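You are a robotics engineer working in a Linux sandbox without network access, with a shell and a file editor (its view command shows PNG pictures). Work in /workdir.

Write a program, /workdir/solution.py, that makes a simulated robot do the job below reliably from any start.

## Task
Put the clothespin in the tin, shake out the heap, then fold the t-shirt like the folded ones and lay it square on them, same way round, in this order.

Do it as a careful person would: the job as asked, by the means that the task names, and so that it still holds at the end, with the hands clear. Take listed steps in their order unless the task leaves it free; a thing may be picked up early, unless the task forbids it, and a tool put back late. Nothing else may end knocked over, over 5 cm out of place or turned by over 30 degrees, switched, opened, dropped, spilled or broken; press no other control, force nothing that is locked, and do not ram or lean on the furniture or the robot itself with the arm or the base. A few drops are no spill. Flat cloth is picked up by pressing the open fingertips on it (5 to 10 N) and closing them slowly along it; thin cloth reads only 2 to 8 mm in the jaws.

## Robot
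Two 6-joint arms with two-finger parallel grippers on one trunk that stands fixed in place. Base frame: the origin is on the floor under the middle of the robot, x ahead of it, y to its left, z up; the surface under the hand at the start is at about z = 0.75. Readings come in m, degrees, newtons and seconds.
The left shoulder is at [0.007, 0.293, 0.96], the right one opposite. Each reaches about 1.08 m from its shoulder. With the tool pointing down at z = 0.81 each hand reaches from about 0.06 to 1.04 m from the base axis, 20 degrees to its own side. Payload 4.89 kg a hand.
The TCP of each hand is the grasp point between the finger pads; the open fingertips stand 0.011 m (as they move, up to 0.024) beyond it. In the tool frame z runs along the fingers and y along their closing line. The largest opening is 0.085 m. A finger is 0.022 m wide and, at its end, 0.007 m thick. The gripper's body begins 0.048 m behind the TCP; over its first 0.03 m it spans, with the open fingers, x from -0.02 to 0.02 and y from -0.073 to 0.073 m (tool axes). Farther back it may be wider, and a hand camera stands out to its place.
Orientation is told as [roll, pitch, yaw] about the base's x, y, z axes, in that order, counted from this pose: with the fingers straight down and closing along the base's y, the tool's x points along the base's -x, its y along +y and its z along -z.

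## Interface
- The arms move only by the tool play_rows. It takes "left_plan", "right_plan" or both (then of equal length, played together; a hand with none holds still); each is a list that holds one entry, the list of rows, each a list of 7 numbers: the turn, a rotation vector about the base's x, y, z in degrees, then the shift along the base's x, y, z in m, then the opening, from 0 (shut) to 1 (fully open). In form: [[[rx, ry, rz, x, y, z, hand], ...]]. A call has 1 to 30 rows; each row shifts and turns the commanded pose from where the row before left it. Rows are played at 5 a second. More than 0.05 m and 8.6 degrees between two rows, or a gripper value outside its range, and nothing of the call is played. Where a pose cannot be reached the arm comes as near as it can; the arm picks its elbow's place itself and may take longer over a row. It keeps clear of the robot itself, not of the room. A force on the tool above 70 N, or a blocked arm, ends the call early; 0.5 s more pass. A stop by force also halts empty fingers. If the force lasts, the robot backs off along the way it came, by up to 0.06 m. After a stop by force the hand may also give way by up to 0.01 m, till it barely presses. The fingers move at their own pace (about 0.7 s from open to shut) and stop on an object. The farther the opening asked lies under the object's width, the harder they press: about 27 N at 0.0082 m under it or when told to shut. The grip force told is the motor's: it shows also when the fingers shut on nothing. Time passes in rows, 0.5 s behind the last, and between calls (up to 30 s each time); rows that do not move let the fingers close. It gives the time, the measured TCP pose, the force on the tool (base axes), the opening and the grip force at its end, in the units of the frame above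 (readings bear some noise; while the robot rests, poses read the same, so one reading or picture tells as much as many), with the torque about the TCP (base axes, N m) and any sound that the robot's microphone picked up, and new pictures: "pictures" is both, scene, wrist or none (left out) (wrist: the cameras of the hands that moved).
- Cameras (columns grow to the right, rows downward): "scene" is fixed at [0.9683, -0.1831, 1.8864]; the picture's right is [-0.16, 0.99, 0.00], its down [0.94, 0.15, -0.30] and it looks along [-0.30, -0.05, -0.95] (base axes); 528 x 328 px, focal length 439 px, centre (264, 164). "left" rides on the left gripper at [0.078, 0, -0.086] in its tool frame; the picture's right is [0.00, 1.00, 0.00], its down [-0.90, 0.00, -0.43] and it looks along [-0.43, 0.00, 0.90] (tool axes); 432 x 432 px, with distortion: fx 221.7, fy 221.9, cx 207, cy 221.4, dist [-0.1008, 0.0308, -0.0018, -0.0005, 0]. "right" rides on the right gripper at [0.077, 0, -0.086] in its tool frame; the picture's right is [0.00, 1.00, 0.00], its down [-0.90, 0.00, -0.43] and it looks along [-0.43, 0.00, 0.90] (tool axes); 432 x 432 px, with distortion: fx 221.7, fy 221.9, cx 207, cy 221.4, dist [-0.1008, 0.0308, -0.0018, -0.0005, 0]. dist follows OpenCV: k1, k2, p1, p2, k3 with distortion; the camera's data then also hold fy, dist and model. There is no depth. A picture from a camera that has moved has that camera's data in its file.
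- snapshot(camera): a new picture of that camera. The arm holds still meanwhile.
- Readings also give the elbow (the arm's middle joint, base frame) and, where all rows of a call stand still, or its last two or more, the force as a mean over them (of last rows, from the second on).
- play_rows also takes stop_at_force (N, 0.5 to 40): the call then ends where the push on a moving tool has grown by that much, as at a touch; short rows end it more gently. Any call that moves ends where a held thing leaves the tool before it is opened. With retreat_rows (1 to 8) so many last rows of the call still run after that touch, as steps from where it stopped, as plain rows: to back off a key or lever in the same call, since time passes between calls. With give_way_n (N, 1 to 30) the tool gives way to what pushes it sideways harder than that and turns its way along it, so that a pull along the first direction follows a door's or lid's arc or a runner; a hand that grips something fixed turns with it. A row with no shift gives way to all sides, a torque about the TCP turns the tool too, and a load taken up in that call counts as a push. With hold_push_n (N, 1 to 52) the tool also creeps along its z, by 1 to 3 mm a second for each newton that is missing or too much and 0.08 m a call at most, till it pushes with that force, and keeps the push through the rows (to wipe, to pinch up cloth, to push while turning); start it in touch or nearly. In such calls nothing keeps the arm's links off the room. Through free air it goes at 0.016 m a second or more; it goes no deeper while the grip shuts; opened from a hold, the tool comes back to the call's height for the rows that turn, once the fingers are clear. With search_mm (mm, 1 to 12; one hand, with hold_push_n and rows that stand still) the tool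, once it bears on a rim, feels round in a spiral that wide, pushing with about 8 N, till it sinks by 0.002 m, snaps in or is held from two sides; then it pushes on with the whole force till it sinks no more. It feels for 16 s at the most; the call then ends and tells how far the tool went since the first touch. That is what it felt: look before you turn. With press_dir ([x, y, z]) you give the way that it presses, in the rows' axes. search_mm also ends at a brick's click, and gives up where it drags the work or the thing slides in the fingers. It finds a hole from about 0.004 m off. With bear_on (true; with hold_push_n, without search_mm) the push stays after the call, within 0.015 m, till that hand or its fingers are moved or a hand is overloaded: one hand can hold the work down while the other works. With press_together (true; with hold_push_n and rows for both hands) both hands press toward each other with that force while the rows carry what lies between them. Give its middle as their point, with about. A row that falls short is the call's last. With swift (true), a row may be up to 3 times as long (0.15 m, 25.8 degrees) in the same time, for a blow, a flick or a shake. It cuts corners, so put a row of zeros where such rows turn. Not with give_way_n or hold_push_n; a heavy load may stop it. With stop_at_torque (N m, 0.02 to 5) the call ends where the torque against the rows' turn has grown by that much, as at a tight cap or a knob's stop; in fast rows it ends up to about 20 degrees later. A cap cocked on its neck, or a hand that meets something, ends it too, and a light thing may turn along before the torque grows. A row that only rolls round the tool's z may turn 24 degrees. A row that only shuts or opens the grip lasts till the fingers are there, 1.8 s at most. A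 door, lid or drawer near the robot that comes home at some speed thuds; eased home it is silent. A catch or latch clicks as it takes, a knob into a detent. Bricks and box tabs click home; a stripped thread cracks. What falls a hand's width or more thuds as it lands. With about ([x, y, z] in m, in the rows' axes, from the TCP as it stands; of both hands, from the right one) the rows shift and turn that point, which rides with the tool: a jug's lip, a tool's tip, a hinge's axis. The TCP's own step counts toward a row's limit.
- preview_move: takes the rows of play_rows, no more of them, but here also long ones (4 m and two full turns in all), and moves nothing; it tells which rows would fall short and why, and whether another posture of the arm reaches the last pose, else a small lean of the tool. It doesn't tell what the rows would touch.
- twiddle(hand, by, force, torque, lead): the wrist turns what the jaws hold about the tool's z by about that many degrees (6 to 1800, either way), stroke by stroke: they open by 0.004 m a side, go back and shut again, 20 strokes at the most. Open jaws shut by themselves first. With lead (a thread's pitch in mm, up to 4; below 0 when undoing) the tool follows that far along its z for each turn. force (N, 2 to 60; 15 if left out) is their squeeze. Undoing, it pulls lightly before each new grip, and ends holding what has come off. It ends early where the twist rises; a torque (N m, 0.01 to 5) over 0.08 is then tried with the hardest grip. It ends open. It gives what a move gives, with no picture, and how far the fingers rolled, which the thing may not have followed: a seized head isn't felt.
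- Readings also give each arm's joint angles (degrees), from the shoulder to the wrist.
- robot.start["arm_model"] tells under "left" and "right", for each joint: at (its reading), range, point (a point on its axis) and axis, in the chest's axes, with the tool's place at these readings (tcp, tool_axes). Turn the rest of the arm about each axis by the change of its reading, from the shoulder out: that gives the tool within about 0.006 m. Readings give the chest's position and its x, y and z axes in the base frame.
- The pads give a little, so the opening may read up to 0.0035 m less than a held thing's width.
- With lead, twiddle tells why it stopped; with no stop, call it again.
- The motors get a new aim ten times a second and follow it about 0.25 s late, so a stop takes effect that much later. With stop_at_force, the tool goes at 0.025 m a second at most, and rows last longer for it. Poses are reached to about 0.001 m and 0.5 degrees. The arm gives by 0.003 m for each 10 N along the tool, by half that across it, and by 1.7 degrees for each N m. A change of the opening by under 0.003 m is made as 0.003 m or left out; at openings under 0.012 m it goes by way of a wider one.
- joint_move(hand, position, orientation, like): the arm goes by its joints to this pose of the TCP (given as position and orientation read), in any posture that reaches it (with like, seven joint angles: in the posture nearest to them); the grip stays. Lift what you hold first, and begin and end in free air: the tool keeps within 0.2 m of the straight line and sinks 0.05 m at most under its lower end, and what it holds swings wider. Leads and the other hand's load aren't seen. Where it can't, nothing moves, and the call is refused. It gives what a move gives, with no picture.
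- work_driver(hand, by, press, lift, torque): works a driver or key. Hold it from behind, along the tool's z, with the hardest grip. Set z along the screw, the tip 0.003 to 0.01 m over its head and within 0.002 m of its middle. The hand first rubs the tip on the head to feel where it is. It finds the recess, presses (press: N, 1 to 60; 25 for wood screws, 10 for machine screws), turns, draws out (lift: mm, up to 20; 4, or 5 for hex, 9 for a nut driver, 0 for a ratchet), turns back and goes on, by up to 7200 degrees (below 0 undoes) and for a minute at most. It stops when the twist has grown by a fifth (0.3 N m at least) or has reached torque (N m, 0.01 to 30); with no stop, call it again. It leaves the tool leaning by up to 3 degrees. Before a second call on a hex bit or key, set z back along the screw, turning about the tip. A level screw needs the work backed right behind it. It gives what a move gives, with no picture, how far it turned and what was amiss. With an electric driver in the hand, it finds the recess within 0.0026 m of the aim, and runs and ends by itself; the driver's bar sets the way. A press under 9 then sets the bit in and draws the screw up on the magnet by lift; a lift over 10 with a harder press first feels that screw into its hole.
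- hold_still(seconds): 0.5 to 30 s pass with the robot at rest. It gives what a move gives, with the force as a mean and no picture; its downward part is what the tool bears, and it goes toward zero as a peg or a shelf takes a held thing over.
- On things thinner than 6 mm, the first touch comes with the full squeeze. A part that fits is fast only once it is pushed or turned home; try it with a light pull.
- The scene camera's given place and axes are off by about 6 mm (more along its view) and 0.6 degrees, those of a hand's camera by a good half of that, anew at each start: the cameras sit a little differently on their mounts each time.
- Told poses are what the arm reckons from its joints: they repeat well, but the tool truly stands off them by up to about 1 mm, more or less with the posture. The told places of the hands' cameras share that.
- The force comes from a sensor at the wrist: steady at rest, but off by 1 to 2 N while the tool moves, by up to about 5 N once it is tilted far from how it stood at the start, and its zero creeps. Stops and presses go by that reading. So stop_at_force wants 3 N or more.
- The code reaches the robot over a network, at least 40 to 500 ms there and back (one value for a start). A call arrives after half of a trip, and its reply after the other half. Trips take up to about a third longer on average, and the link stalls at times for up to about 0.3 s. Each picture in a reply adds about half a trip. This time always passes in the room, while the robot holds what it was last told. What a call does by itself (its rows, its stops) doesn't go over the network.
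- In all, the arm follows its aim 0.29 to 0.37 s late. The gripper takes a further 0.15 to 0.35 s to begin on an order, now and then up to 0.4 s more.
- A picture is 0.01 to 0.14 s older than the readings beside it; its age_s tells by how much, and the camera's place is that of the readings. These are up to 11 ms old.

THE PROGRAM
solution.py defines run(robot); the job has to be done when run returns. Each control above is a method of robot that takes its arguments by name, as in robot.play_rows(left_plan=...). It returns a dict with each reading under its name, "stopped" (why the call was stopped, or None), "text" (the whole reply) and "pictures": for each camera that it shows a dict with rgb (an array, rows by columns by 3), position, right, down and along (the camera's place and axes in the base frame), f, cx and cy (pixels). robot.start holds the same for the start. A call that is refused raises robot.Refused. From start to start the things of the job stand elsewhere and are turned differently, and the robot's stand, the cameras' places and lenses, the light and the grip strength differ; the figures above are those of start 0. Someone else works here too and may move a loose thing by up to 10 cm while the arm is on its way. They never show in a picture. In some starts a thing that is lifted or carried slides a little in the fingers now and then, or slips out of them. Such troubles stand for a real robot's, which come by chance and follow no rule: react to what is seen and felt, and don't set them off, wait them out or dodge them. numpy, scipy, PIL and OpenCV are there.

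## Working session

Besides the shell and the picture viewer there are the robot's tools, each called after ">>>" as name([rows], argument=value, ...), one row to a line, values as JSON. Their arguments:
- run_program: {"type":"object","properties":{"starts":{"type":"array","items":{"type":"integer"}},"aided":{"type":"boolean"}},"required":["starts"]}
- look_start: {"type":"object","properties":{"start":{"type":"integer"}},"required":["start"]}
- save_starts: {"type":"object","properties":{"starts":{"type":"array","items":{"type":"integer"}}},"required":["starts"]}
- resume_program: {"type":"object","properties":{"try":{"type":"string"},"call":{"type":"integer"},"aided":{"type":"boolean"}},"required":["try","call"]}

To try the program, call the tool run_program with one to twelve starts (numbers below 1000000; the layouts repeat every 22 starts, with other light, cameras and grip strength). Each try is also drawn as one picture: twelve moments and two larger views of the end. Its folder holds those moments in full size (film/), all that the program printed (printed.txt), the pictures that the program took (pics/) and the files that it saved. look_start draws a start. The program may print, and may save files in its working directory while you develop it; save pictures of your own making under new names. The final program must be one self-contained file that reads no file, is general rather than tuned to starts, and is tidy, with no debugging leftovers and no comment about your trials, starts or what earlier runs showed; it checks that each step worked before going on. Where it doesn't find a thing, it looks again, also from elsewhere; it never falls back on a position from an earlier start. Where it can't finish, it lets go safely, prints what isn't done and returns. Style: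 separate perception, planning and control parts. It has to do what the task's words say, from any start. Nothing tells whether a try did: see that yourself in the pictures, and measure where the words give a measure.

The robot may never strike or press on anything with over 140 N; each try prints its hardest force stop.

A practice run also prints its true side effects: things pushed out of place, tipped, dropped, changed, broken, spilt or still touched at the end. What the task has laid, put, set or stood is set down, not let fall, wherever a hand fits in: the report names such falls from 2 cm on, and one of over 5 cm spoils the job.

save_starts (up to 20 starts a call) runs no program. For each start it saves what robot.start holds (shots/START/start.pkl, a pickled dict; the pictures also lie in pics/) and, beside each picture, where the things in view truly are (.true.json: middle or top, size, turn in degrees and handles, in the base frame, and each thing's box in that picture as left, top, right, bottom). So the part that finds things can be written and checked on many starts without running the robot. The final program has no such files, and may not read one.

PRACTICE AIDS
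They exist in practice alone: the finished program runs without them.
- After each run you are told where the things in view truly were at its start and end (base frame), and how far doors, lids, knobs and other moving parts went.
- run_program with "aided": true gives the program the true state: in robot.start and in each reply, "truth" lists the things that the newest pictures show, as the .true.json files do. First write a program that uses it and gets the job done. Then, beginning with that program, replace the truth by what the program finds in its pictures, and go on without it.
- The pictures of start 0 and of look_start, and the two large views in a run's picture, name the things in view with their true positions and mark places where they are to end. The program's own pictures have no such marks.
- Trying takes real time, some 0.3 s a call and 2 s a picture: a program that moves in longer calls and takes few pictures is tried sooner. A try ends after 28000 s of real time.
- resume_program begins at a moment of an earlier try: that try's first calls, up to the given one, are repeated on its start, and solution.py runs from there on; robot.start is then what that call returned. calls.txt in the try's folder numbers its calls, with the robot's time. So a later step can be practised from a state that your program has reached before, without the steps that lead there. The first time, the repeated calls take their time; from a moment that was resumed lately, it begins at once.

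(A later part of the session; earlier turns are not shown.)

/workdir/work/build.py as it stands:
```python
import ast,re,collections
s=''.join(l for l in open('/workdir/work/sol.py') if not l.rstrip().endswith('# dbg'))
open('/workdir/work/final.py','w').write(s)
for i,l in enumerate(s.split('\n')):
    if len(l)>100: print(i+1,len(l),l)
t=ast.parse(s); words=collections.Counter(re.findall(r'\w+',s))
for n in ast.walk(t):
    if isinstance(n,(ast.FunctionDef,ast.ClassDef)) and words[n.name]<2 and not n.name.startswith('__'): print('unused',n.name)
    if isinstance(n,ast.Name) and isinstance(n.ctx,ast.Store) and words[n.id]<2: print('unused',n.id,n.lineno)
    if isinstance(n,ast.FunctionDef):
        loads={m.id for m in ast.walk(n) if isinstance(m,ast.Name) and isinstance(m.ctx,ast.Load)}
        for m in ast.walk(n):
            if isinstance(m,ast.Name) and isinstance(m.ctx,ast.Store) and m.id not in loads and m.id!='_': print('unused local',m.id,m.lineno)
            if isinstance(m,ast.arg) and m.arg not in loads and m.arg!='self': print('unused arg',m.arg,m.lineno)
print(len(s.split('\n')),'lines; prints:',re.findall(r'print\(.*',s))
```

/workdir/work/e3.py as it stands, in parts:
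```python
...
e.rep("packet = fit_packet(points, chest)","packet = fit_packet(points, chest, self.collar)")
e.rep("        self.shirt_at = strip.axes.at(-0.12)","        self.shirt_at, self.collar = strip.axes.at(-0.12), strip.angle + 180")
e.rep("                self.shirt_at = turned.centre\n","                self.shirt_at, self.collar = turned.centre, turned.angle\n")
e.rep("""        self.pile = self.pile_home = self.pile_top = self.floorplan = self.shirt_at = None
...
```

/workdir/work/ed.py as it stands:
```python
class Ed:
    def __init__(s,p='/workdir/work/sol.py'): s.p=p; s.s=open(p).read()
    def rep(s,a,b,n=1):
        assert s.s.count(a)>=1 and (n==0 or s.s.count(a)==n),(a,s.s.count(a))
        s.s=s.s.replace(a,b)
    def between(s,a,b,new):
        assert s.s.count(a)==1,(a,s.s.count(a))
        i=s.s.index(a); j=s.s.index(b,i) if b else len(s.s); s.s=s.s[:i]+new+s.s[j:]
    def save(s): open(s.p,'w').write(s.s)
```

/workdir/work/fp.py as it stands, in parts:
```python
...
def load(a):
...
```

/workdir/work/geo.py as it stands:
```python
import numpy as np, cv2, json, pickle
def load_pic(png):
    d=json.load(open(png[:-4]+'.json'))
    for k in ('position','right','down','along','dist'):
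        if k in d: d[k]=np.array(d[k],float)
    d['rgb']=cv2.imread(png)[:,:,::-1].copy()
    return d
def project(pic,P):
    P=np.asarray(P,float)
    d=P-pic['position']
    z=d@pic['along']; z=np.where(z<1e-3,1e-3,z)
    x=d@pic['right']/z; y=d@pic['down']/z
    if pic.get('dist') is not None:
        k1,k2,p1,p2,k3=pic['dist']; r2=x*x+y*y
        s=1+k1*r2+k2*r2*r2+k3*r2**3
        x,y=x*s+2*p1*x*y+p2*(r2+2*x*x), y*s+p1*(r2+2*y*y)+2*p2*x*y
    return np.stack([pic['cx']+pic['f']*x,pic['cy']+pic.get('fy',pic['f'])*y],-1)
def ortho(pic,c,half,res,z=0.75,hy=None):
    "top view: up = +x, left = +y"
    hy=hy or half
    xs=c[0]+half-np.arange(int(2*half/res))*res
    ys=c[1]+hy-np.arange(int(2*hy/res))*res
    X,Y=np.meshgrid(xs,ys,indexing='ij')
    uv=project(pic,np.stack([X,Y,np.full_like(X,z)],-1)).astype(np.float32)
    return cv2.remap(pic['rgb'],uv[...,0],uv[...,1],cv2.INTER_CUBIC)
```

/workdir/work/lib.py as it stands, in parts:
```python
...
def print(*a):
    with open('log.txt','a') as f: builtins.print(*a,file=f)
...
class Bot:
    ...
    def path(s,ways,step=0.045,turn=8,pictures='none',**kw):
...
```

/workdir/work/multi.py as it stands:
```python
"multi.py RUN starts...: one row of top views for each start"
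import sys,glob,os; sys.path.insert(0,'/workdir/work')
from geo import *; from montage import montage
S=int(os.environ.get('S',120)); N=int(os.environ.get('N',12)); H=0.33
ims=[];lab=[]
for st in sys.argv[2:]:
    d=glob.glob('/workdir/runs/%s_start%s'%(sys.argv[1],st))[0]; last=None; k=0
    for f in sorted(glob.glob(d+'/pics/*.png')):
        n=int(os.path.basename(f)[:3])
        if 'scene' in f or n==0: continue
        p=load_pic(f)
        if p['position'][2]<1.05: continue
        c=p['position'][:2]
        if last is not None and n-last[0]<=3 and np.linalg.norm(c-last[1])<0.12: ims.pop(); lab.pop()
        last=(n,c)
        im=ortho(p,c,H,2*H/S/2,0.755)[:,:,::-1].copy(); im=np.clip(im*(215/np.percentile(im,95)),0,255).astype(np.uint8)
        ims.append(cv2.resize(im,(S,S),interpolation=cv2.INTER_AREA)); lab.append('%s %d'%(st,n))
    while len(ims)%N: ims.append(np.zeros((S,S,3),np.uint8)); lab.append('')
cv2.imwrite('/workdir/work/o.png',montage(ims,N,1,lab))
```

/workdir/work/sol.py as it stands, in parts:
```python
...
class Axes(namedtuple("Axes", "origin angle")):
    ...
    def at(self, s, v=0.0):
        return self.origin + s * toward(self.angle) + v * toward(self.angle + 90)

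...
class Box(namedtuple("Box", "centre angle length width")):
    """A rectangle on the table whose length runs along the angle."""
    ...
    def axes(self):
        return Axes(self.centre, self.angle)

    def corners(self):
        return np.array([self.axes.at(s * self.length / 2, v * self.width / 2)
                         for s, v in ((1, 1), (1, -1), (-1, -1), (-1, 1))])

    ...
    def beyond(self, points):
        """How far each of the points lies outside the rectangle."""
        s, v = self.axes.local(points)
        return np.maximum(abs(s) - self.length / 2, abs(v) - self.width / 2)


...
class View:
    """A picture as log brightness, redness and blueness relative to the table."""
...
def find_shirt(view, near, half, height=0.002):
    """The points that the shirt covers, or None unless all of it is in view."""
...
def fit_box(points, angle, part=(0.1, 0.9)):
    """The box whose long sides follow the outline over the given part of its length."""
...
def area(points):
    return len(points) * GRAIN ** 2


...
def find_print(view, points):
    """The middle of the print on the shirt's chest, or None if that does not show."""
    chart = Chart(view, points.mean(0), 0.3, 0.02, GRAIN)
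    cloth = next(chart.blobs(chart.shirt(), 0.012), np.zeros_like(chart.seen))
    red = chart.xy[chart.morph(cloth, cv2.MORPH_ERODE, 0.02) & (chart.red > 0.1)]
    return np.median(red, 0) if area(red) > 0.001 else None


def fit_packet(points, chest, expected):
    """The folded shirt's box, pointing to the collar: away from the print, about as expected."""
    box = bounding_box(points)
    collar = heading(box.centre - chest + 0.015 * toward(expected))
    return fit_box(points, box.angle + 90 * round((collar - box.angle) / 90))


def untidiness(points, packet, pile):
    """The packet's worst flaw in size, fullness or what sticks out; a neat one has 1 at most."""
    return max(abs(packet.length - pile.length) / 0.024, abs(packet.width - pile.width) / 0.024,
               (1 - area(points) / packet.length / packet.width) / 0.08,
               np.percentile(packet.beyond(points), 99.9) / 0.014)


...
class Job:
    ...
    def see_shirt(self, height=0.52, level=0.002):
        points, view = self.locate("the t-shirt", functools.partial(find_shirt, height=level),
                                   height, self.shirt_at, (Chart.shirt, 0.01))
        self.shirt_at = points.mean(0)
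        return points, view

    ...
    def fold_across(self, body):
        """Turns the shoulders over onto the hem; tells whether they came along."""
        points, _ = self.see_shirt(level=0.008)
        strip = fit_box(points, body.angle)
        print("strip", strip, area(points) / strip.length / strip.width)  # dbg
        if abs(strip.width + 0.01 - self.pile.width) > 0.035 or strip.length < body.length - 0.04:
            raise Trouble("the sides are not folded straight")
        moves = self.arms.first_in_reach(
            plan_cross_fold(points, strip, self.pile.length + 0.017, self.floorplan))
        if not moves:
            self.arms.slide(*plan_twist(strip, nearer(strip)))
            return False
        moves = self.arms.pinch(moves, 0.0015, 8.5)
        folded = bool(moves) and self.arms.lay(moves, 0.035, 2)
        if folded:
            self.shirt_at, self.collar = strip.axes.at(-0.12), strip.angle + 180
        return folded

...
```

View /workdir/work/o1.png

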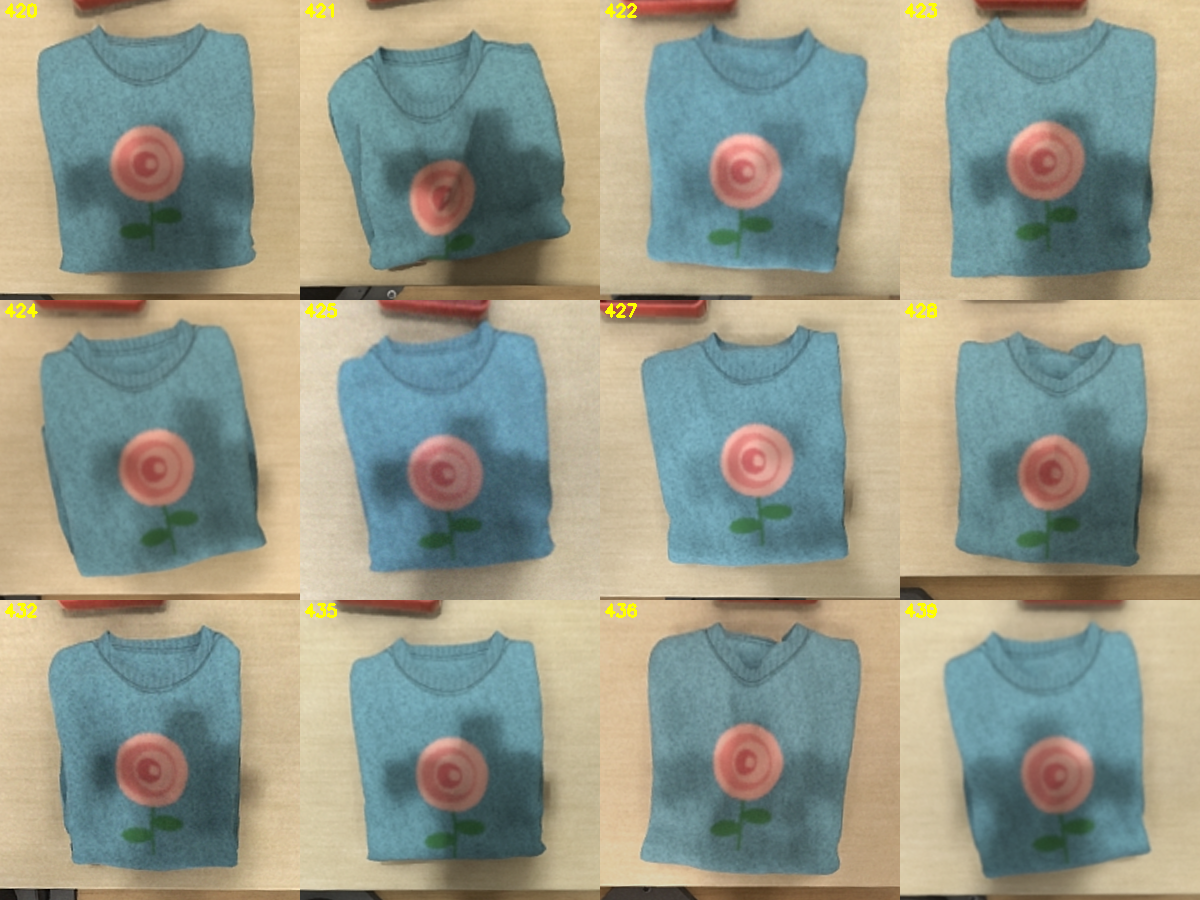

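View /workdir/work/o.png

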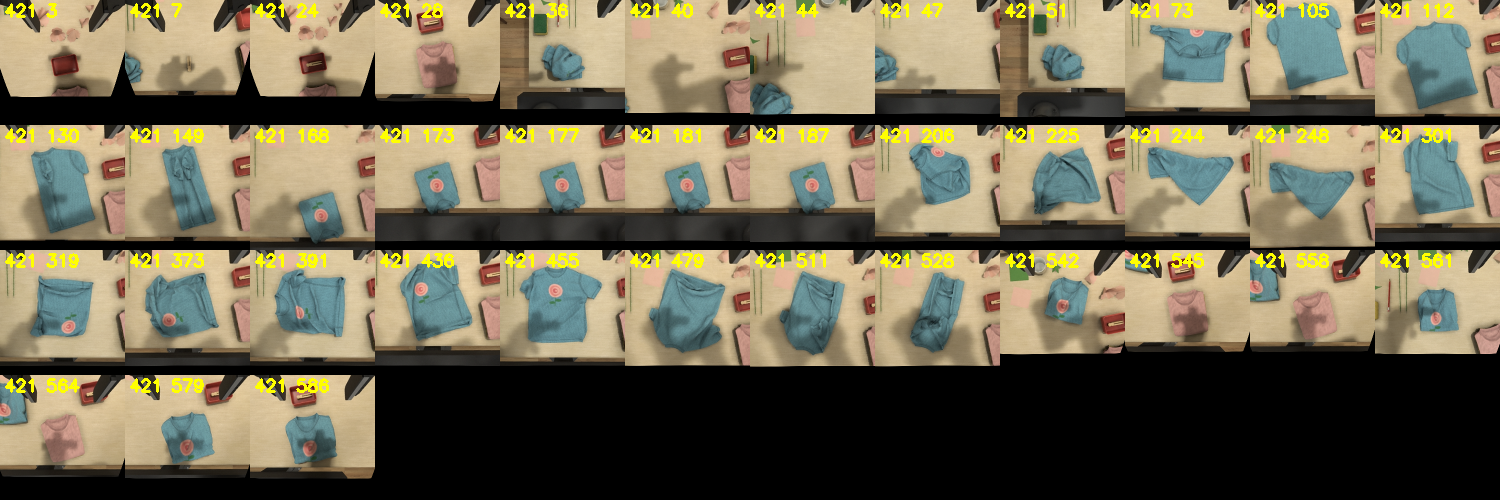

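```bash
cd /workdir; cat > work/d421.py <<'E'
import sys,glob; sys.path.insert(0,'/workdir/work')
from geo import *; from montage import montage; import sol, fp
from sol import *
ims=[]
for run,ns in (('084_start421',(173,177,181)),('080_start399',(260,))):
  d='/workdir/runs/%s/pics/'%run
  L=lambda n: load_pic(glob.glob(d+'%03d_*.png'%n)[0])
  pile=Box(np.zeros(2),0,0.227,0.191)
  for n in ns:
    p=L(n); v=View(p,0.085); c=p['position'][:2]
    pts=find_shirt(v,c,0.42,0.018); ch=find_print(v,pts)
    k=fit_packet(pts,ch,195)
    print(run,n,c,k,area(pts)/k.length/k.width,np.percentile(k.beyond(pts),99.9),untidiness(pts,k,pile))
    m=pts.mean(0); im=ortho(p,m,0.18,0.001,0.768)[:,:,::-1].copy()
    cv2.polylines(im,[np.round((m+0.18-k.corners())[:,::-1]*1000).astype(np.int32)],True,(0,0,255))
    ims.append(im)
cv2.imwrite('/workdir/work/o.png',np.hstack([ims[0],ims[1],ims[3]]))
E
python3 work/d421.py; sed -n 668,684p work/sol.py
```

```text
084_start421 173 [ 0.2977 -0.0884] Box(centre=array([ 0.29244774, -0.08880545]), angle=np.float64(-162.38744564355582), length=np.float64(0.2321538444056821), width=np.float64(0.18744792871869084)) 0.9716257057013606 0.0012756135907831313 0.35467867873299197
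084_start421 177 [ 0.2966 -0.0869] Box(centre=array([ 0.29241203, -0.08881196]), angle=np.float64(-162.62041977020954), length=np.float64(0.23192871346243787), width=np.float64(0.1869289265524145)) 0.9715324960768996 0.0011518807367880942 0.35584379903875474
084_start421 181 [ 0.2969 -0.087 ] Box(centre=array([ 0.29239145, -0.08911622]), angle=np.float64(-162.35016718217858), length=np.float64(0.23195061276529222), width=np.float64(0.18686055623990994)) 0.9724191564032014 0.001429014785609356 0.3447605449599822
080_start399 260 [ 0.3325 -0.0205] Box(centre=array([ 0.27043789, -0.02927002]), angle=np.float64(185.00583604369226), length=np.float64(0.23108965880299473), width=np.float64(0.18998059053363558)) 0.96616256115343 0.006334171407465354 0.4524408148189539
# fingers come down beside that half, and weighted pairs of spots that both hands work at.
Spread = namedtuple("Spread", "outline fingers pairs")


def choose_sites(floorplan, spread, ahead=0):
    """Where to lay the hem: on free table, with room for the fingers, and easy to reach."""
    def cost(angle):
        sites = Axes(floorplan.xy, angle)
        outline = spread.outline + [(s, -v) for s, v in reversed(spread.outline)]
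        rooms = [floorplan.room(sites.at(s, side * v))
                 for s, v in spread.fingers for side in (1, -1)]
        return (floorplan.overlap(outline, angle) / 0.0005 + ((angle - ahead) / 20) ** 2
                + sum((np.maximum(0.025 - room, 0) / 0.01) ** 2 for room in rooms)
                + sum(weight * pair_strain(sites, *pair) for weight, *pair in spread.pairs))

    return cheapest(floorplan, {angle: cost(angle) for angle in range(ahead - 40, ahead + 41, 5)})
```

View /workdir/work/o.png

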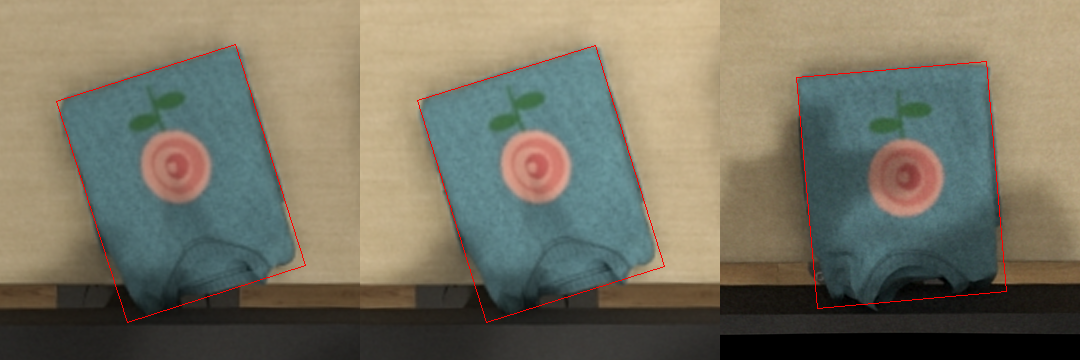

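```bash
cd /workdir; python3 - <<'E'
import json,glob
for f in sorted(glob.glob('runs/084_start421/pics/1[4-8]*.json')):
    d=json.load(open(f)); print(f[-15:],[round(x,3) for x in d['position']])
E
grep -n snapshot runs/084_start421/calls.txt | sed -n 20,40p | tr '\n' ';'; echo; sed -n 128,172p runs/084_start421/calls.txt | tr '\n' ';'
```

```text
/146_right.json [0.466, -0.075, 1.269]
/149_right.json [0.452, -0.042, 1.269]
s/154_left.json [0.567, 0.125, 0.941]
/155_right.json [0.693, -0.154, 0.911]
/165_right.json [0.452, -0.043, 1.269]
/168_right.json [0.453, -0.042, 1.369]
/173_right.json [0.298, -0.088, 1.269]
/177_right.json [0.297, -0.087, 1.269]
/181_right.json [0.297, -0.087, 1.269]
/187_right.json [0.297, -0.087, 1.27]
96:96 153.7 s snapshot;97:97 154.2 s snapshot;104:104 167.6 s snapshot;107:107 170.0 s snapshot;112:112 176.8 s snapshot;113:113 177.3 s snapshot;120:120 191.9 s snapshot;123:123 194.2 s snapshot;128:128 201.3 s snapshot;129:129 201.8 s snapshot;137:137 217.8 s snapshot;140:140 220.0 s snapshot;144:144 224.2 s snapshot;148:148 229.3 s snapshot;152:152 234.7 s snapshot;157:157 240.9 s snapshot;162:162 247.0 s snapshot;163:163 247.7 s snapshot;174:174 274.1 s snapshot;179:179 283.7 s snapshot;180:180 284.3 s snapshot;
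128 201.3 s snapshot;129 201.8 s snapshot;130 203.8 s play_rows;131 205.5 s play_rows;132 211.0 s play_rows;133 212.5 s play_rows;134 213.9 s play_rows;135 214.3 s preview_move;136 217.3 s play_rows;137 217.8 s snapshot;138 218.3 s preview_move;139 219.6 s play_rows;140 220.0 s snapshot;141 221.8 s play_rows;142 222.2 s preview_move;143 223.8 s play_rows;144 224.2 s snapshot;145 226.7 s play_rows;146 227.1 s preview_move;147 229.0 s play_rows;148 229.3 s snapshot;149 231.8 s play_rows;150 232.3 s preview_move;151 234.3 s play_rows;152 234.7 s snapshot;153 236.5 s play_rows;154 238.2 s play_rows;155 238.5 s preview_move;156 240.6 s play_rows;157 240.9 s snapshot;158 242.6 s preview_move;159 243.0 s preview_move;160 243.5 s preview_move;161 246.6 s play_rows;162 247.0 s snapshot;163 247.7 s snapshot;164 249.7 s play_rows;165 252.2 s play_rows;166 256.8 s play_rows;167 258.6 s play_rows;168 259.8 s play_rows;169 264.2 s play_rows;170 268.6 s play_rows;171 270.9 s play_rows;172 271.3 s preview_move;
```

```bash
cd /workdir; cat > work/e8.py <<'E'
import sys; sys.path.insert(0,'/workdir/work')
from ed import Ed
e=Ed()
e.rep('''        """Turns the shoulders over onto the hem; tells whether they came along."""
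        points, _ = self.see_shirt(level=0.008)
        strip = fit_box(points, body.angle)
''','''        """Turns the shoulders over onto the hem, unless they lie there; tells whether they do."""
        points, view = self.see_shirt(level=0.008)
        strip = fit_box(points, body.angle)
        self.collar = strip.angle + 180
        if strip.length < 0.7 * body.length and find_print(view, points) is not None:
            return True
''')
e.rep('''            self.shirt_at, self.collar = strip.axes.at(-0.12), strip.angle + 180
''','''            self.shirt_at = strip.axes.at(-0.12)
''')
e.save()
E
python3 work/e8.py; python3 work/build.py; python3 - <<'E'
import sys,glob; sys.path.insert(0,'/workdir/work')
from geo import *; import final; from final import *
d='/workdir/runs/084_start421/pics/'
for n in (149,168,173):
    p=load_pic(glob.glob(d+'%03d_*.png'%n)[0]); v=View(p,0.085); pts=find_shirt(v,p['position'][:2],0.42,0.008)
    s=fit_box(pts,17); print(n,round(s.length,3),round(s.angle),find_print(v,pts))
    if n>150:
        j=Job.__new__(Job); j.see_shirt=lambda level:(pts,v); print(j.fold_across(Box(np.zeros(2),17,0.425,0.32)),j.collar)
E
cp work/final.py work/final_5.py; cp work/sol.py work/sol_v18.py; cp work/final.py solution.py; diff work/final_4.py solution.py; awk 'length>100' solution.py
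```

```text
unused run
1748 lines; prints: ['print(view, points):', 'print(view, points) is not None', 'print(view, points) is not None:', 'print(view, points), False', 'print(f"Not done: {name} ({trouble}).")', 'print(f"Not done: {shirt}.")']
149 0.429 16 None
168 0.235 17 [ 0.30761998 -0.08611761]
True 197.4854363153989
173 0.237 17 [ 0.31045905 -0.08362019]
True 197.40337239995304
1613,1614c1613,1614
<         """Turns the shoulders over onto the hem; tells whether they came along."""
<         points, _ = self.see_shirt(level=0.008)
---
>         """Turns the shoulders over onto the hem, unless they lie there; tells whether they do."""
>         points, view = self.see_shirt(level=0.008)
1615a1616,1618
>         self.collar = strip.angle + 180
>         if strip.length < 0.7 * body.length and find_print(view, points) is not None:
>             return True
1626c1629
<             self.shirt_at, self.collar = strip.axes.at(-0.12), strip.angle + 180
---
>             self.shirt_at = strip.axes.at(-0.12)
```

>>> run_program(starts=[443,444,446,449,451,453,456,459,462,465])

```text
start 443: the program ran to its end; ended at 249 s after 190 calls; force stops 0; side effects: none; picture: runs/085_start443/film.png
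truly, at the start (base frame, m): clothespin middle [0.339, -0.027, 0.758], turned -178.0 degrees; peg tin top [0.568, -0.342, 0.754], turned -79.0 degrees; blue t-shirt middle [0.319, 0.332, 0.782], its own corners (two of the hem, then the upper outer ends) [[0.346, 0.258, 0.751], [0.318, 0.325, 0.751], [0.4, 0.408, 0.751], [0.261, 0.258, 0.751]], the middle of its top edge [0.317, 0.419, 0.755], 21% lying open; sponge middle [0.52, 0.45, 0.766]; paper offcut middle [0.651, 0.433, 0.75], its own corners [[0.631, 0.441, 0.75], [0.647, 0.403, 0.75], [0.65, 0.402, 0.75], [0.67, 0.458, 0.75]], 100% lying open; pencil middle [0.6, 0.36, 0.754], turned -2.0 degrees; rose stem middle [0.63, 0.305, 0.752], turned 2.0 degrees; paper offcut middle [0.756, 0.412, 0.75], its own corners [[0.727, 0.401, 0.75], [0.729, 0.398, 0.75], [0.77, 0.396, 0.75], [0.773, 0.439, 0.75]], 100% lying open; rose stem middle [0.63, 0.27, 0.752], turned 0.0 degrees; hot glue stick middle [0.92, 0.504, 0.878], slid to 0.0 (shut 0.0, open 0.07); paper offcut middle [0.808, 0.366, 0.75], its own corners [[0.783, 0.385, 0.75], [0.817, 0.335, 0.75], [0.82, 0.337, 0.75], [0.825, 0.378, 0.75]], 100% lying open; tin middle [0.568, -0.342, 0.767], turned -79.0 degrees; wide three-petal cone middle [0.732, -0.303, 0.768], its own corners [[0.697, -0.27, 0.766], [0.705, -0.343, 0.759], [0.723, -0.343, 0.78], [0.758, -0.297, 0.753]], 49% lying open; glue gun trigger middle [0.92, 0.408, 0.836], slid to -0.0 (shut 0.0, open 0.012); glue gun middle [0.92, 0.396, 0.825], turned -90.0 degrees; flattened three-petal cone middle [0.809, -0.214, 0.762], its own corners [[0.801, -0.192, 0.751], [0.774, -0.242, 0.75], [0.86, -0.258, 0.755], [0.805, -0.192, 0.753]], 62% lying open
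truly, at the end (base frame, m): clothespin middle [0.565, -0.351, 0.762], turned 101.0 degrees; peg tin top [0.568, -0.342, 0.754], turned -79.0 degrees; blue t-shirt middle [0.331, -0.391, 0.803], its own corners (two of the hem, then the upper outer ends) [[0.371, -0.33, 0.799], [0.374, -0.421, 0.8], [0.37, -0.403, 0.802], [0.373, -0.354, 0.793]], the middle of its top edge [0.464, -0.368, 0.788], 34% lying open; sponge middle [0.52, 0.45, 0.766]; tin middle [0.568, -0.342, 0.767], turned -79.0 degrees; pencil middle [0.6, 0.36, 0.754], turned -2.0 degrees; folded t-shirt middle [0.347, -0.381, 0.781], turned -79.0 degrees; rose stem middle [0.63, 0.305, 0.752], turned 2.0 degrees; folded t-shirt middle [0.348, -0.374, 0.76], turned -80.0 degrees; rose stem middle [0.63, 0.27, 0.752], turned 0.0 degrees; narrow three-petal cone middle [0.729, -0.386, 0.777], its own corners [[0.703, -0.357, 0.752], [0.717, -0.424, 0.752], [0.754, -0.414, 0.752], [0.76, -0.359, 0.751]], 67% lying open; wide three-petal cone middle [0.732, -0.303, 0.768], its own corners [[0.697, -0.27, 0.766], [0.705, -0.343, 0.759], [0.723, -0.343, 0.78], [0.758, -0.297, 0.753]], 49% lying open; paper offcut middle [0.756, 0.412, 0.75], its own corners [[0.727, 0.401, 0.75], [0.729, 0.398, 0.75], [0.77, 0.396, 0.75], [0.773, 0.439, 0.75]], 100% lying open; wide two-petal cone middle [0.796, -0.436, 0.761], its own corners [[0.766, -0.428, 0.773], [0.786, -0.463, 0.751], [0.797, -0.47, 0.765], [0.814, -0.421, 0.754]], 47% lying open; paper offcut middle [0.808, 0.366, 0.75], its own corners [[0.783, 0.385, 0.75], [0.817, 0.335, 0.75], [0.82, 0.337, 0.75], [0.825, 0.378, 0.75]], 100% lying open; paper square middle [0.702, 0.149, 0.751], its own corners [[0.656, 0.202, 0.75], [0.649, 0.103, 0.751], [0.749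, 0.096, 0.75], [0.756, 0.195, 0.751]], 100% lying open
truly, parts that move: hot glue stick slides from 0 (shut) to 70 (open) mm: 0 at the start, 0 to 0 on the way, 0 at the end; glue gun trigger slides from 0 (shut) to 12 (open) mm: -0 at the start, -0 to -0 on the way, -0 at the end; glue nozzle turns from 0 (shut) to 120 (open) degrees: 120 at the start, 120 to 120 on the way, 120 at the end

start 444: the program ran to its end; ended at 237 s after 161 calls; force stops 0; side effects: none; picture: runs/085_start444/film.png
truly, at the start (base frame, m): clothespin middle [0.363, 0.117, 0.758], turned 118.0 degrees; peg tin top [0.554, -0.137, 0.754], turned -88.0 degrees; blue t-shirt middle [0.297, 0.602, 0.782], its own corners (two of the hem, then the upper outer ends) [[0.306, 0.524, 0.751], [0.293, 0.595, 0.751], [0.392, 0.657, 0.751], [0.223, 0.543, 0.751]], the middle of its top edge [0.315, 0.687, 0.755], 21% lying open; sponge middle [0.52, 0.65, 0.766]; pencil middle [0.6, 0.56, 0.754], turned -2.0 degrees; rose stem middle [0.63, 0.47, 0.752], turned 0.0 degrees; rose stem middle [0.63, 0.505, 0.752], turned 2.0 degrees; tin middle [0.554, -0.137, 0.767], turned -88.0 degrees; paper offcut middle [0.651, 0.633, 0.75], its own corners [[0.631, 0.64, 0.75], [0.647, 0.603, 0.75], [0.65, 0.602, 0.75], [0.67, 0.658, 0.75]], 100% lying open; folded t-shirt middle [0.349, -0.218, 0.781], turned -94.0 degrees; wide three-petal cone middle [0.732, -0.104, 0.768], its own corners [[0.697, -0.07, 0.766], [0.705, -0.143, 0.759], [0.723, -0.143, 0.78], [0.758, -0.098, 0.753]], 49% lying open
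truly, at the end (base frame, m): clothespin middle [0.554, -0.137, 0.762], turned 90.0 degrees; peg tin top [0.554, -0.137, 0.754], turned -88.0 degrees; blue t-shirt middle [0.334, -0.214, 0.805], its own corners (two of the hem, then the upper outer ends) [[0.403, -0.203, 0.807], [0.387, -0.265, 0.799], [0.393, -0.237, 0.805], [0.365, -0.213, 0.797]], the middle of its top edge [0.467, -0.216, 0.796], 32% lying open; glue nozzle middle [0.78, -0.545, 0.919], turned to 120.0 degrees (shut 0.0, open 120.0); rose stem middle [0.63, 0.47, 0.752], turned 0.0 degrees; glue bottle collar middle [0.78, -0.545, 0.9], turned -128.0 degrees; rose stem middle [0.63, 0.505, 0.752], turned 2.0 degrees; pencil middle [0.6, 0.56, 0.754], turned -2.0 degrees; paper square middle [0.72, 0.36, 0.751], its own corners [[0.667, 0.406, 0.75], [0.674, 0.307, 0.751], [0.773, 0.313, 0.75], [0.766, 0.413, 0.751]], 100% lying open; folded t-shirt middle [0.349, -0.218, 0.781], turned -94.0 degrees; sponge middle [0.52, 0.65, 0.766]; glue bottle middle [0.78, -0.545, 0.827], turned -128.0 degrees; folded t-shirt middle [0.347, -0.231, 0.76], turned -97.0 degrees; tin middle [0.554, -0.137, 0.767], turned -88.0 degrees; paper offcut middle [0.651, 0.633, 0.75], its own corners [[0.631, 0.64, 0.75], [0.647, 0.603, 0.75], [0.65, 0.602, 0.75], [0.67, 0.658, 0.75]], 100% lying open; narrow three-petal cone middle [0.729, -0.186, 0.777], its own corners [[0.703, -0.157, 0.752], [0.717, -0.224, 0.752], [0.754, -0.214, 0.752], [0.76, -0.159, 0.751]], 67% lying open
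truly, parts that move: glue nozzle turns from 0 (shut) to 120 (open) degrees: 120 at the start, 120 to 120 on the way, 120 at the end

start 446: the program ran to its end; ended at 263 s after 172 calls; force stops 0; side effects: none; picture: runs/085_start446/film.png
truly, at the start (base frame, m): clothespin middle [0.55, -0.242, 0.758], turned 107.0 degrees; peg tin top [0.755, -0.545, 0.754], turned -92.0 degrees; blue t-shirt middle [0.537, 0.209, 0.782], its own corners (two of the hem, then the upper outer ends) [[0.546, 0.13, 0.751], [0.534, 0.202, 0.751], [0.634, 0.263, 0.751], [0.463, 0.15, 0.751]], the middle of its top edge [0.556, 0.293, 0.755], 21% lying open; folded t-shirt middle [0.557, -0.611, 0.781], turned -83.0 degrees; sponge middle [0.72, 0.25, 0.766]; folded t-shirt middle [0.559, -0.615, 0.76], turned -86.0 degrees; tin middle [0.755, -0.545, 0.767], turned -92.0 degrees; pencil middle [0.8, 0.16, 0.754], turned -2.0 degrees; rose stem middle [0.83, 0.105, 0.752], turned 2.0 degrees; rose stem middle [0.83, 0.07, 0.752], turned 0.0 degrees
truly, at the end (base frame, m): clothespin middle [0.749, -0.551, 0.762], turned 90.0 degrees; peg tin top [0.755, -0.545, 0.754], turned -92.0 degrees; blue t-shirt middle [0.544, -0.618, 0.802], its own corners (two of the hem, then the upper outer ends) [[0.595, -0.562, 0.796], [0.598, -0.654, 0.802], [0.61, -0.602, 0.803], [0.584, -0.578, 0.802]], the middle of its top edge [0.67, -0.596, 0.783], 33% lying open; folded t-shirt middle [0.552, -0.612, 0.781], turned -83.0 degrees; folded t-shirt middle [0.555, -0.609, 0.76], turned -85.0 degrees; sponge middle [0.72, 0.25, 0.766]; tin middle [0.755, -0.545, 0.767], turned -92.0 degrees

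start 449: the program ran to its end; ended at 246 s after 173 calls; force stops 0; side effects: none; picture: runs/085_start449/film.png
truly, at the start (base frame, m): clothespin middle [0.488, 0.305, 0.758], turned 102.0 degrees; peg tin top [0.711, 0.053, 0.754], turned -91.0 degrees; blue t-shirt middle [0.479, 0.763, 0.782], its own corners (two of the hem, then the upper outer ends) [[0.478, 0.683, 0.751], [0.475, 0.756, 0.751], [0.581, 0.805, 0.751], [0.399, 0.713, 0.751]], the middle of its top edge [0.507, 0.845, 0.755], 20% lying open; folded t-shirt middle [0.506, -0.065, 0.781], turned -85.0 degrees; folded t-shirt middle [0.508, -0.071, 0.76], turned -87.0 degrees; tin middle [0.711, 0.053, 0.767], turned -91.0 degrees; sponge middle [0.67, 0.8, 0.766]; wide three-petal cone middle [0.882, 0.046, 0.768], its own corners [[0.847, 0.08, 0.766], [0.855, 0.007, 0.759], [0.873, 0.007, 0.78], [0.908, 0.052, 0.753]], 49% lying open; pencil middle [0.75, 0.71, 0.754], turned -2.0 degrees; narrow three-petal cone middle [0.879, -0.036, 0.777], its own corners [[0.853, -0.007, 0.752], [0.867, -0.074, 0.752], [0.904, -0.064, 0.752], [0.91, -0.009, 0.751]], 67% lying open; rose stem middle [0.78, 0.62, 0.752], turned 0.0 degrees; rose stem middle [0.78, 0.655, 0.752], turned 2.0 degrees
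truly, at the end (base frame, m): clothespin middle [0.71, 0.053, 0.762], turned 90.0 degrees; peg tin top [0.711, 0.053, 0.754], turned -91.0 degrees; blue t-shirt middle [0.5, -0.065, 0.805], its own corners (two of the hem, then the upper outer ends) [[0.55, -0.03, 0.796], [0.557, -0.094, 0.796], [0.517, -0.108, 0.808], [0.546, -0.031, 0.806]], the middle of its top edge [0.627, -0.066, 0.789], 32% lying open; folded t-shirt middle [0.506, -0.065, 0.781], turned -85.0 degrees; folded t-shirt middle [0.508, -0.071, 0.76], turned -87.0 degrees

start 451: the program ran to its end; ended at 331 s after 172 calls; force stops 0; side effects: none; picture: runs/085_start451/film.png
truly, at the start (base frame, m): clothespin middle [0.766, -0.137, 0.758], turned -111.0 degrees; peg tin top [0.962, -0.431, 0.754], turned -93.0 degrees; blue t-shirt middle [0.713, 0.232, 0.782], its own corners (two of the hem, then the upper outer ends) [[0.738, 0.157, 0.751], [0.711, 0.225, 0.751], [0.796, 0.305, 0.751], [0.653, 0.16, 0.751]], the middle of its top edge [0.714, 0.319, 0.755], 21% lying open; sponge middle [0.92, 0.35, 0.766]; folded t-shirt middle [0.748, -0.482, 0.781], turned -85.0 degrees; folded t-shirt middle [0.75, -0.488, 0.76], turned -88.0 degrees; pencil middle [1.0, 0.26, 0.754], turned -2.0 degrees
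truly, at the end (base frame, m): clothespin middle [0.959, -0.43, 0.762], turned -93.0 degrees; peg tin top [0.962, -0.431, 0.754], turned -93.0 degrees; blue t-shirt middle [0.734, -0.489, 0.804], its own corners (two of the hem, then the upper outer ends) [[0.768, -0.454, 0.801], [0.774, -0.527, 0.799], [0.772, -0.506, 0.798], [0.781, -0.464, 0.793]], the middle of its top edge [0.861, -0.492, 0.776], 32% lying open; folded t-shirt middle [0.741, -0.484, 0.781], turned -85.0 degrees; folded t-shirt middle [0.745, -0.484, 0.76], turned -87.0 degrees

start 453: the program ran to its end; ended at 278 s after 175 calls; force stops 0; side effects: none; picture: runs/085_start453/film.png
truly, at the start (base frame, m): clothespin middle [0.629, -0.221, 0.758], turned -104.0 degrees; peg tin top [0.815, -0.473, 0.754], turned -81.0 degrees; blue t-shirt middle [0.592, 0.205, 0.782], its own corners (two of the hem, then the upper outer ends) [[0.595, 0.126, 0.751], [0.588, 0.198, 0.751], [0.691, 0.253, 0.751], [0.514, 0.152, 0.751]], the middle of its top edge [0.616, 0.289, 0.755], 21% lying open; folded t-shirt middle [0.601, -0.563, 0.781], turned -83.0 degrees; folded t-shirt middle [0.603, -0.567, 0.76], turned -86.0 degrees; tin middle [0.815, -0.473, 0.767], turned -81.0 degrees; sponge middle [0.77, 0.3, 0.766]
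truly, at the end (base frame, m): clothespin middle [0.813, -0.474, 0.762], turned -81.0 degrees; peg tin top [0.815, -0.473, 0.754], turned -81.0 degrees; blue t-shirt middle [0.585, -0.577, 0.806], its own corners (two of the hem, then the upper outer ends) [[0.63, -0.53, 0.803], [0.63, -0.613, 0.795], [0.631, -0.623, 0.798], [0.626, -0.532, 0.808]], the middle of its top edge [0.718, -0.569, 0.788], 32% lying open; folded t-shirt middle [0.597, -0.571, 0.781], turned -83.0 degrees; folded t-shirt middle [0.599, -0.569, 0.76], turned -85.0 degrees; sponge middle [0.77, 0.3, 0.766]; tin middle [0.815, -0.473, 0.767], turned -81.0 degrees

start 456: the program ran to its end; ended at 256 s after 195 calls; force stops 0; side effects: none; picture: runs/085_start456/film.png
truly, at the start (base frame, m): clothespin middle [0.671, -0.03, 0.758], turned -22.0 degrees; peg tin top [0.857, -0.326, 0.754], turned -89.0 degrees; blue t-shirt middle [0.598, 0.355, 0.782], its own corners (two of the hem, then the upper outer ends) [[0.6, 0.276, 0.751], [0.594, 0.349, 0.751], [0.698, 0.402, 0.751], [0.519, 0.302, 0.751]], the middle of its top edge [0.623, 0.438, 0.755], 21% lying open; folded t-shirt middle [0.644, -0.341, 0.781], turned -87.0 degrees; folded t-shirt middle [0.645, -0.348, 0.76], turned -89.0 degrees
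truly, at the end (base frame, m): clothespin middle [0.856, -0.329, 0.762], turned -90.0 degrees; peg tin top [0.857, -0.326, 0.754], turned -89.0 degrees; blue t-shirt middle [0.635, -0.338, 0.805], its own corners (two of the hem, then the upper outer ends) [[0.68, -0.302, 0.798], [0.688, -0.366, 0.796], [0.661, -0.336, 0.797], [0.686, -0.296, 0.792]], the middle of its top edge [0.763, -0.337, 0.78], 31% lying open; folded t-shirt middle [0.644, -0.341, 0.781], turned -87.0 degrees; folded t-shirt middle [0.645, -0.348, 0.76], turned -89.0 degrees; sponge middle [0.82, 0.45, 0.766]

start 459: the program ran to its end; ended at 210 s after 158 calls; force stops 0; side effects: none; picture: runs/085_start459/film.png
truly, at the start (base frame, m): clothespin middle [0.52, -0.049, 0.758], turned -2.0 degrees; peg tin top [0.757, -0.349, 0.754], turned -95.0 degrees; blue t-shirt middle [0.52, 0.316, 0.782], its own corners (two of the hem, then the upper outer ends) [[0.542, 0.239, 0.751], [0.518, 0.308, 0.751], [0.606, 0.386, 0.751], [0.457, 0.245, 0.751]], the middle of its top edge [0.524, 0.403, 0.755], 21% lying open; sponge middle [0.72, 0.45, 0.766]; pencil middle [0.8, 0.36, 0.754], turned -2.0 degrees; folded t-shirt middle [0.546, -0.368, 0.781], turned -92.0 degrees; paper offcut middle [0.851, 0.433, 0.75], its own corners [[0.831, 0.44, 0.75], [0.847, 0.403, 0.75], [0.85, 0.402, 0.75], [0.87, 0.458, 0.75]], 100% lying open; folded t-shirt middle [0.545, -0.379, 0.76], turned -94.0 degrees; rose stem middle [0.83, 0.305, 0.752], turned 2.0 degrees; rose stem middle [0.83, 0.27, 0.752], turned 0.0 degrees; tin middle [0.757, -0.349, 0.767], turned -95.0 degrees
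truly, at the end (base frame, m): clothespin middle [0.759, -0.352, 0.762], turned 85.0 degrees; peg tin top [0.757, -0.349, 0.754], turned -95.0 degrees; blue t-shirt middle [0.54, -0.372, 0.806], its own corners (two of the hem, then the upper outer ends) [[0.61, -0.333, 0.8], [0.603, -0.394, 0.802], [0.542, -0.407, 0.8], [0.588, -0.367, 0.809]], the middle of its top edge [0.663, -0.39, 0.792], 30% lying open; folded t-shirt middle [0.546, -0.368, 0.781], turned -92.0 degrees; folded t-shirt middle [0.545, -0.379, 0.76], turned -94.0 degrees; sponge middle [0.72, 0.45, 0.766]; tin middle [0.757, -0.349, 0.767], turned -95.0 degrees

start 462: the program ran to its end; ended at 264 s after 172 calls; force stops 0; side effects: none; picture: runs/085_start462/film.png
truly, at the start (base frame, m): clothespin middle [0.696, -0.314, 0.758], turned -82.0 degrees; peg tin top [0.913, -0.587, 0.754], turned -97.0 degrees; blue t-shirt middle [0.653, 0.151, 0.782], its own corners (two of the hem, then the upper outer ends) [[0.658, 0.072, 0.751], [0.649, 0.144, 0.751], [0.751, 0.201, 0.751], [0.576, 0.095, 0.751]], the middle of its top edge [0.675, 0.235, 0.755], 20% lying open; folded t-shirt middle [0.696, -0.597, 0.781], turned -87.0 degrees; folded t-shirt middle [0.696, -0.605, 0.76], turned -90.0 degrees; sponge middle [0.87, 0.2, 0.766]
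truly, at the end (base frame, m): clothespin middle [0.917, -0.588, 0.762], turned -97.0 degrees; peg tin top [0.913, -0.587, 0.754], turned -97.0 degrees; blue t-shirt middle [0.678, -0.608, 0.806], its own corners (two of the hem, then the upper outer ends) [[0.733, -0.574, 0.803], [0.739, -0.64, 0.794], [0.715, -0.675, 0.804], [0.711, -0.58, 0.807]], the middle of its top edge [0.8, -0.626, 0.793], 30% lying open; folded t-shirt middle [0.69, -0.603, 0.781], turned -90.0 degrees; folded t-shirt middle [0.691, -0.605, 0.76], turned -90.0 degrees
truly, parts that move: glue gun trigger slides from 0 (shut) to 12 (open) mm: -0 at the start, -0 to -0 on the way, -0 at the end

start 465: the program ran to its end; ended at 254 s after 209 calls; force stops 0; side effects: none; picture: runs/085_start465/film.png
truly, at the start (base frame, m): clothespin middle [0.339, -0.027, 0.758], turned -178.0 degrees; peg tin top [0.568, -0.342, 0.754], turned -79.0 degrees; blue t-shirt middle [0.319, 0.332, 0.782], its own corners (two of the hem, then the upper outer ends) [[0.346, 0.257, 0.751], [0.318, 0.325, 0.751], [0.4, 0.407, 0.751], [0.261, 0.258, 0.751]], the middle of its top edge [0.317, 0.419, 0.755], 21% lying open; sponge middle [0.52, 0.45, 0.766]; pencil middle [0.6, 0.36, 0.754], turned -2.0 degrees; paper offcut middle [0.651, 0.433, 0.75], its own corners [[0.631, 0.44, 0.75], [0.647, 0.403, 0.75], [0.65, 0.402, 0.75], [0.67, 0.458, 0.75]], 100% lying open; rose stem middle [0.63, 0.305, 0.752], turned 2.0 degrees; rose stem middle [0.63, 0.27, 0.752], turned 0.0 degrees; wide three-petal cone middle [0.732, -0.304, 0.768], its own corners [[0.697, -0.27, 0.766], [0.704, -0.343, 0.759], [0.723, -0.343, 0.78], [0.758, -0.298, 0.753]], 49% lying open; tin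 middle [0.568, -0.342, 0.767], turned -79.0 degrees; paper offcut middle [0.757, 0.412, 0.75], its own corners [[0.727, 0.401, 0.75], [0.729, 0.398, 0.75], [0.77, 0.396, 0.75], [0.773, 0.439, 0.75]], 100% lying open; flattened three-petal cone middle [0.809, -0.214, 0.762], its own corners [[0.801, -0.193, 0.751], [0.774, -0.242, 0.75], [0.86, -0.258, 0.755], [0.805, -0.192, 0.753]], 62% lying open; paper calyx middle [0.86, -0.04, 0.766], its own corners [[0.838, -0.019, 0.75], [0.834, -0.054, 0.75], [0.865, -0.07, 0.75], [0.873, -0.013, 0.75]], 100% lying open; paper offcut middle [0.808, 0.366, 0.75], its own corners [[0.783, 0.384, 0.75], [0.817, 0.335, 0.75], [0.82, 0.337, 0.75], [0.825, 0.378, 0.75]], 100% lying open; glue gun switch middle [0.92, 0.45, 0.903], slid to 0.0 (shut 0.0, open 0.009); narrow three-petal cone middle [0.729, -0.386, 0.777], its own corners [[0.703, -0.357, 0.752], [0.717, -0.424, 0.752], [0.754, -0.414, 0.752], [0.759, -0.359, 0.751]], 67% lying open
truly, at the end (base frame, m): clothespin middle [0.57, -0.345, 0.762], turned 102.0 degrees; peg tin top [0.568, -0.342, 0.754], turned -79.0 degrees; blue t-shirt middle [0.346, -0.389, 0.804], its own corners (two of the hem, then the upper outer ends) [[0.392, -0.347, 0.801], [0.41, -0.438, 0.804], [0.365, -0.425, 0.804], [0.383, -0.356, 0.8]], the middle of its top edge [0.473, -0.373, 0.788], 31% lying open; sponge middle [0.52, 0.45, 0.766]; tin middle [0.568, -0.342, 0.767], turned -79.0 degrees; pencil middle [0.6, 0.36, 0.754], turned -2.0 degrees; folded t-shirt middle [0.353, -0.377, 0.781], turned -79.0 degrees; paper offcut middle [0.651, 0.433, 0.75], its own corners [[0.631, 0.44, 0.75], [0.647, 0.403, 0.75], [0.65, 0.402, 0.75], [0.67, 0.458, 0.75]], 100% lying open; rose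 stem middle [0.63, 0.305, 0.752], turned 2.0 degrees; folded t-shirt middle [0.356, -0.371, 0.76], turned -81.0 degrees; rose stem middle [0.63, 0.27, 0.752], turned 0.0 degrees; narrow three-petal cone middle [0.729, -0.386, 0.777], its own corners [[0.703, -0.357, 0.752], [0.717, -0.424, 0.752], [0.754, -0.414, 0.752], [0.759, -0.359, 0.751]], 67% lying open; wide three-petal cone middle [0.732, -0.304, 0.768], its own corners [[0.697, -0.27, 0.766], [0.704, -0.343, 0.759], [0.723, -0.343, 0.78], [0.758, -0.298, 0.753]], 49% lying open; paper offcut middle [0.757, 0.412, 0.75], its own corners [[0.727, 0.401, 0.75], [0.729, 0.398, 0.75], [0.77, 0.396, 0.75], [0.773, 0.439, 0.75]], 100% lying open; wide two-petal cone middle [0.796, -0.436, 0.761], its own corners [[0.766, -0.428, 0.773], [0.786, -0.463, 0.751], [0.797, -0.47, 0.765], [0.814, -0.421, 0.754]], 47% lying open; paper square middle [0.72, 0.158, 0.751], its own corners [[0.665, 0.201, 0.75], [0.677, 0.102, 0.751], [0.776, 0.114, 0.75], [0.764, 0.213, 0.751]], 100% lying open
truly, parts that move: glue gun switch slides from 0 (shut) to 9 (open) mm: 0 at the start, 0 to 0 on the way, 0 at the end; hot glue stick slides from 0 (shut) to 70 (open) mm: 0 at the start, 0 to 0 on the way, 0 at the end
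```

```bash
cd /workdir; cat runs/085_*/printed.txt; S=280 N=5 python3 work/judge.py 085; cp work/o.png work/o1.png; S=125 N=12 python3 work/multi.py 085 443 456 465 449; cmp solution.py work/final_5.py && echo same; cmp solution.py runs/085_start443/solution.py && echo ran; grep -nE "dbg|open\(|pickle|truth|imwrite" solution.py
```

```text
085_start443 190 calls | 0.246 x 0.195 fill 0.995 out 0.005 turn 1.1 misfit 0.013 pile 0.232 x 0.195 | 0.248 x 0.194 fill 0.993 out 0.005 turn -2.3  
085_start444 161 calls | 0.231 x 0.206 fill 0.954 out 0.006 turn -3.0 misfit 0.014 pile 0.228 x 0.191  
085_start446 172 calls | 0.237 x 0.196 fill 0.968 out 0.007 turn -0.8 misfit 0.006 pile 0.229 x 0.192 | 0.238 x 0.195 fill 0.974 out 0.007 turn -5.4  
085_start449 173 calls | 0.228 x 0.185 fill 0.984 out 0.007 turn 2.6 misfit 0.010 pile 0.225 x 0.188  
085_start451 172 calls | 0.233 x 0.192 fill 0.980 out 0.004 turn 0.8 misfit 0.005 pile 0.231 x 0.194 | 0.234 x 0.191 fill 0.982 out 0.004 turn -4.5  
085_start453 175 calls | 0.234 x 0.192 fill 0.971 out 0.006 turn 2.5 misfit 0.010 pile 0.226 x 0.190 | 0.235 x 0.193 fill 0.971 out 0.006 turn -2.4  
085_start456 195 calls | 0.238 x 0.180 fill 0.999 out 0.006 turn 1.1 misfit 0.011 pile 0.231 x 0.192  
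085_start459 158 calls | 0.219 x 0.179 fill 0.998 out 0.009 turn -0.8 misfit 0.008 pile 0.223 x 0.186  
085_start462 172 calls | 0.218 x 0.186 fill 0.999 out 0.006 turn 1.5 misfit 0.008 pile 0.228 x 0.191 | 0.220 x 0.188 fill 0.983 out 0.005 turn -5.6  
085_start465 209 calls | 0.228 x 0.192 fill 0.961 out 0.004 turn 1.8 misfit 0.010 pile 0.227 x 0.190 | 0.228 x 0.189 fill 0.973 out 0.005 turn -2.5  
same
ran
```

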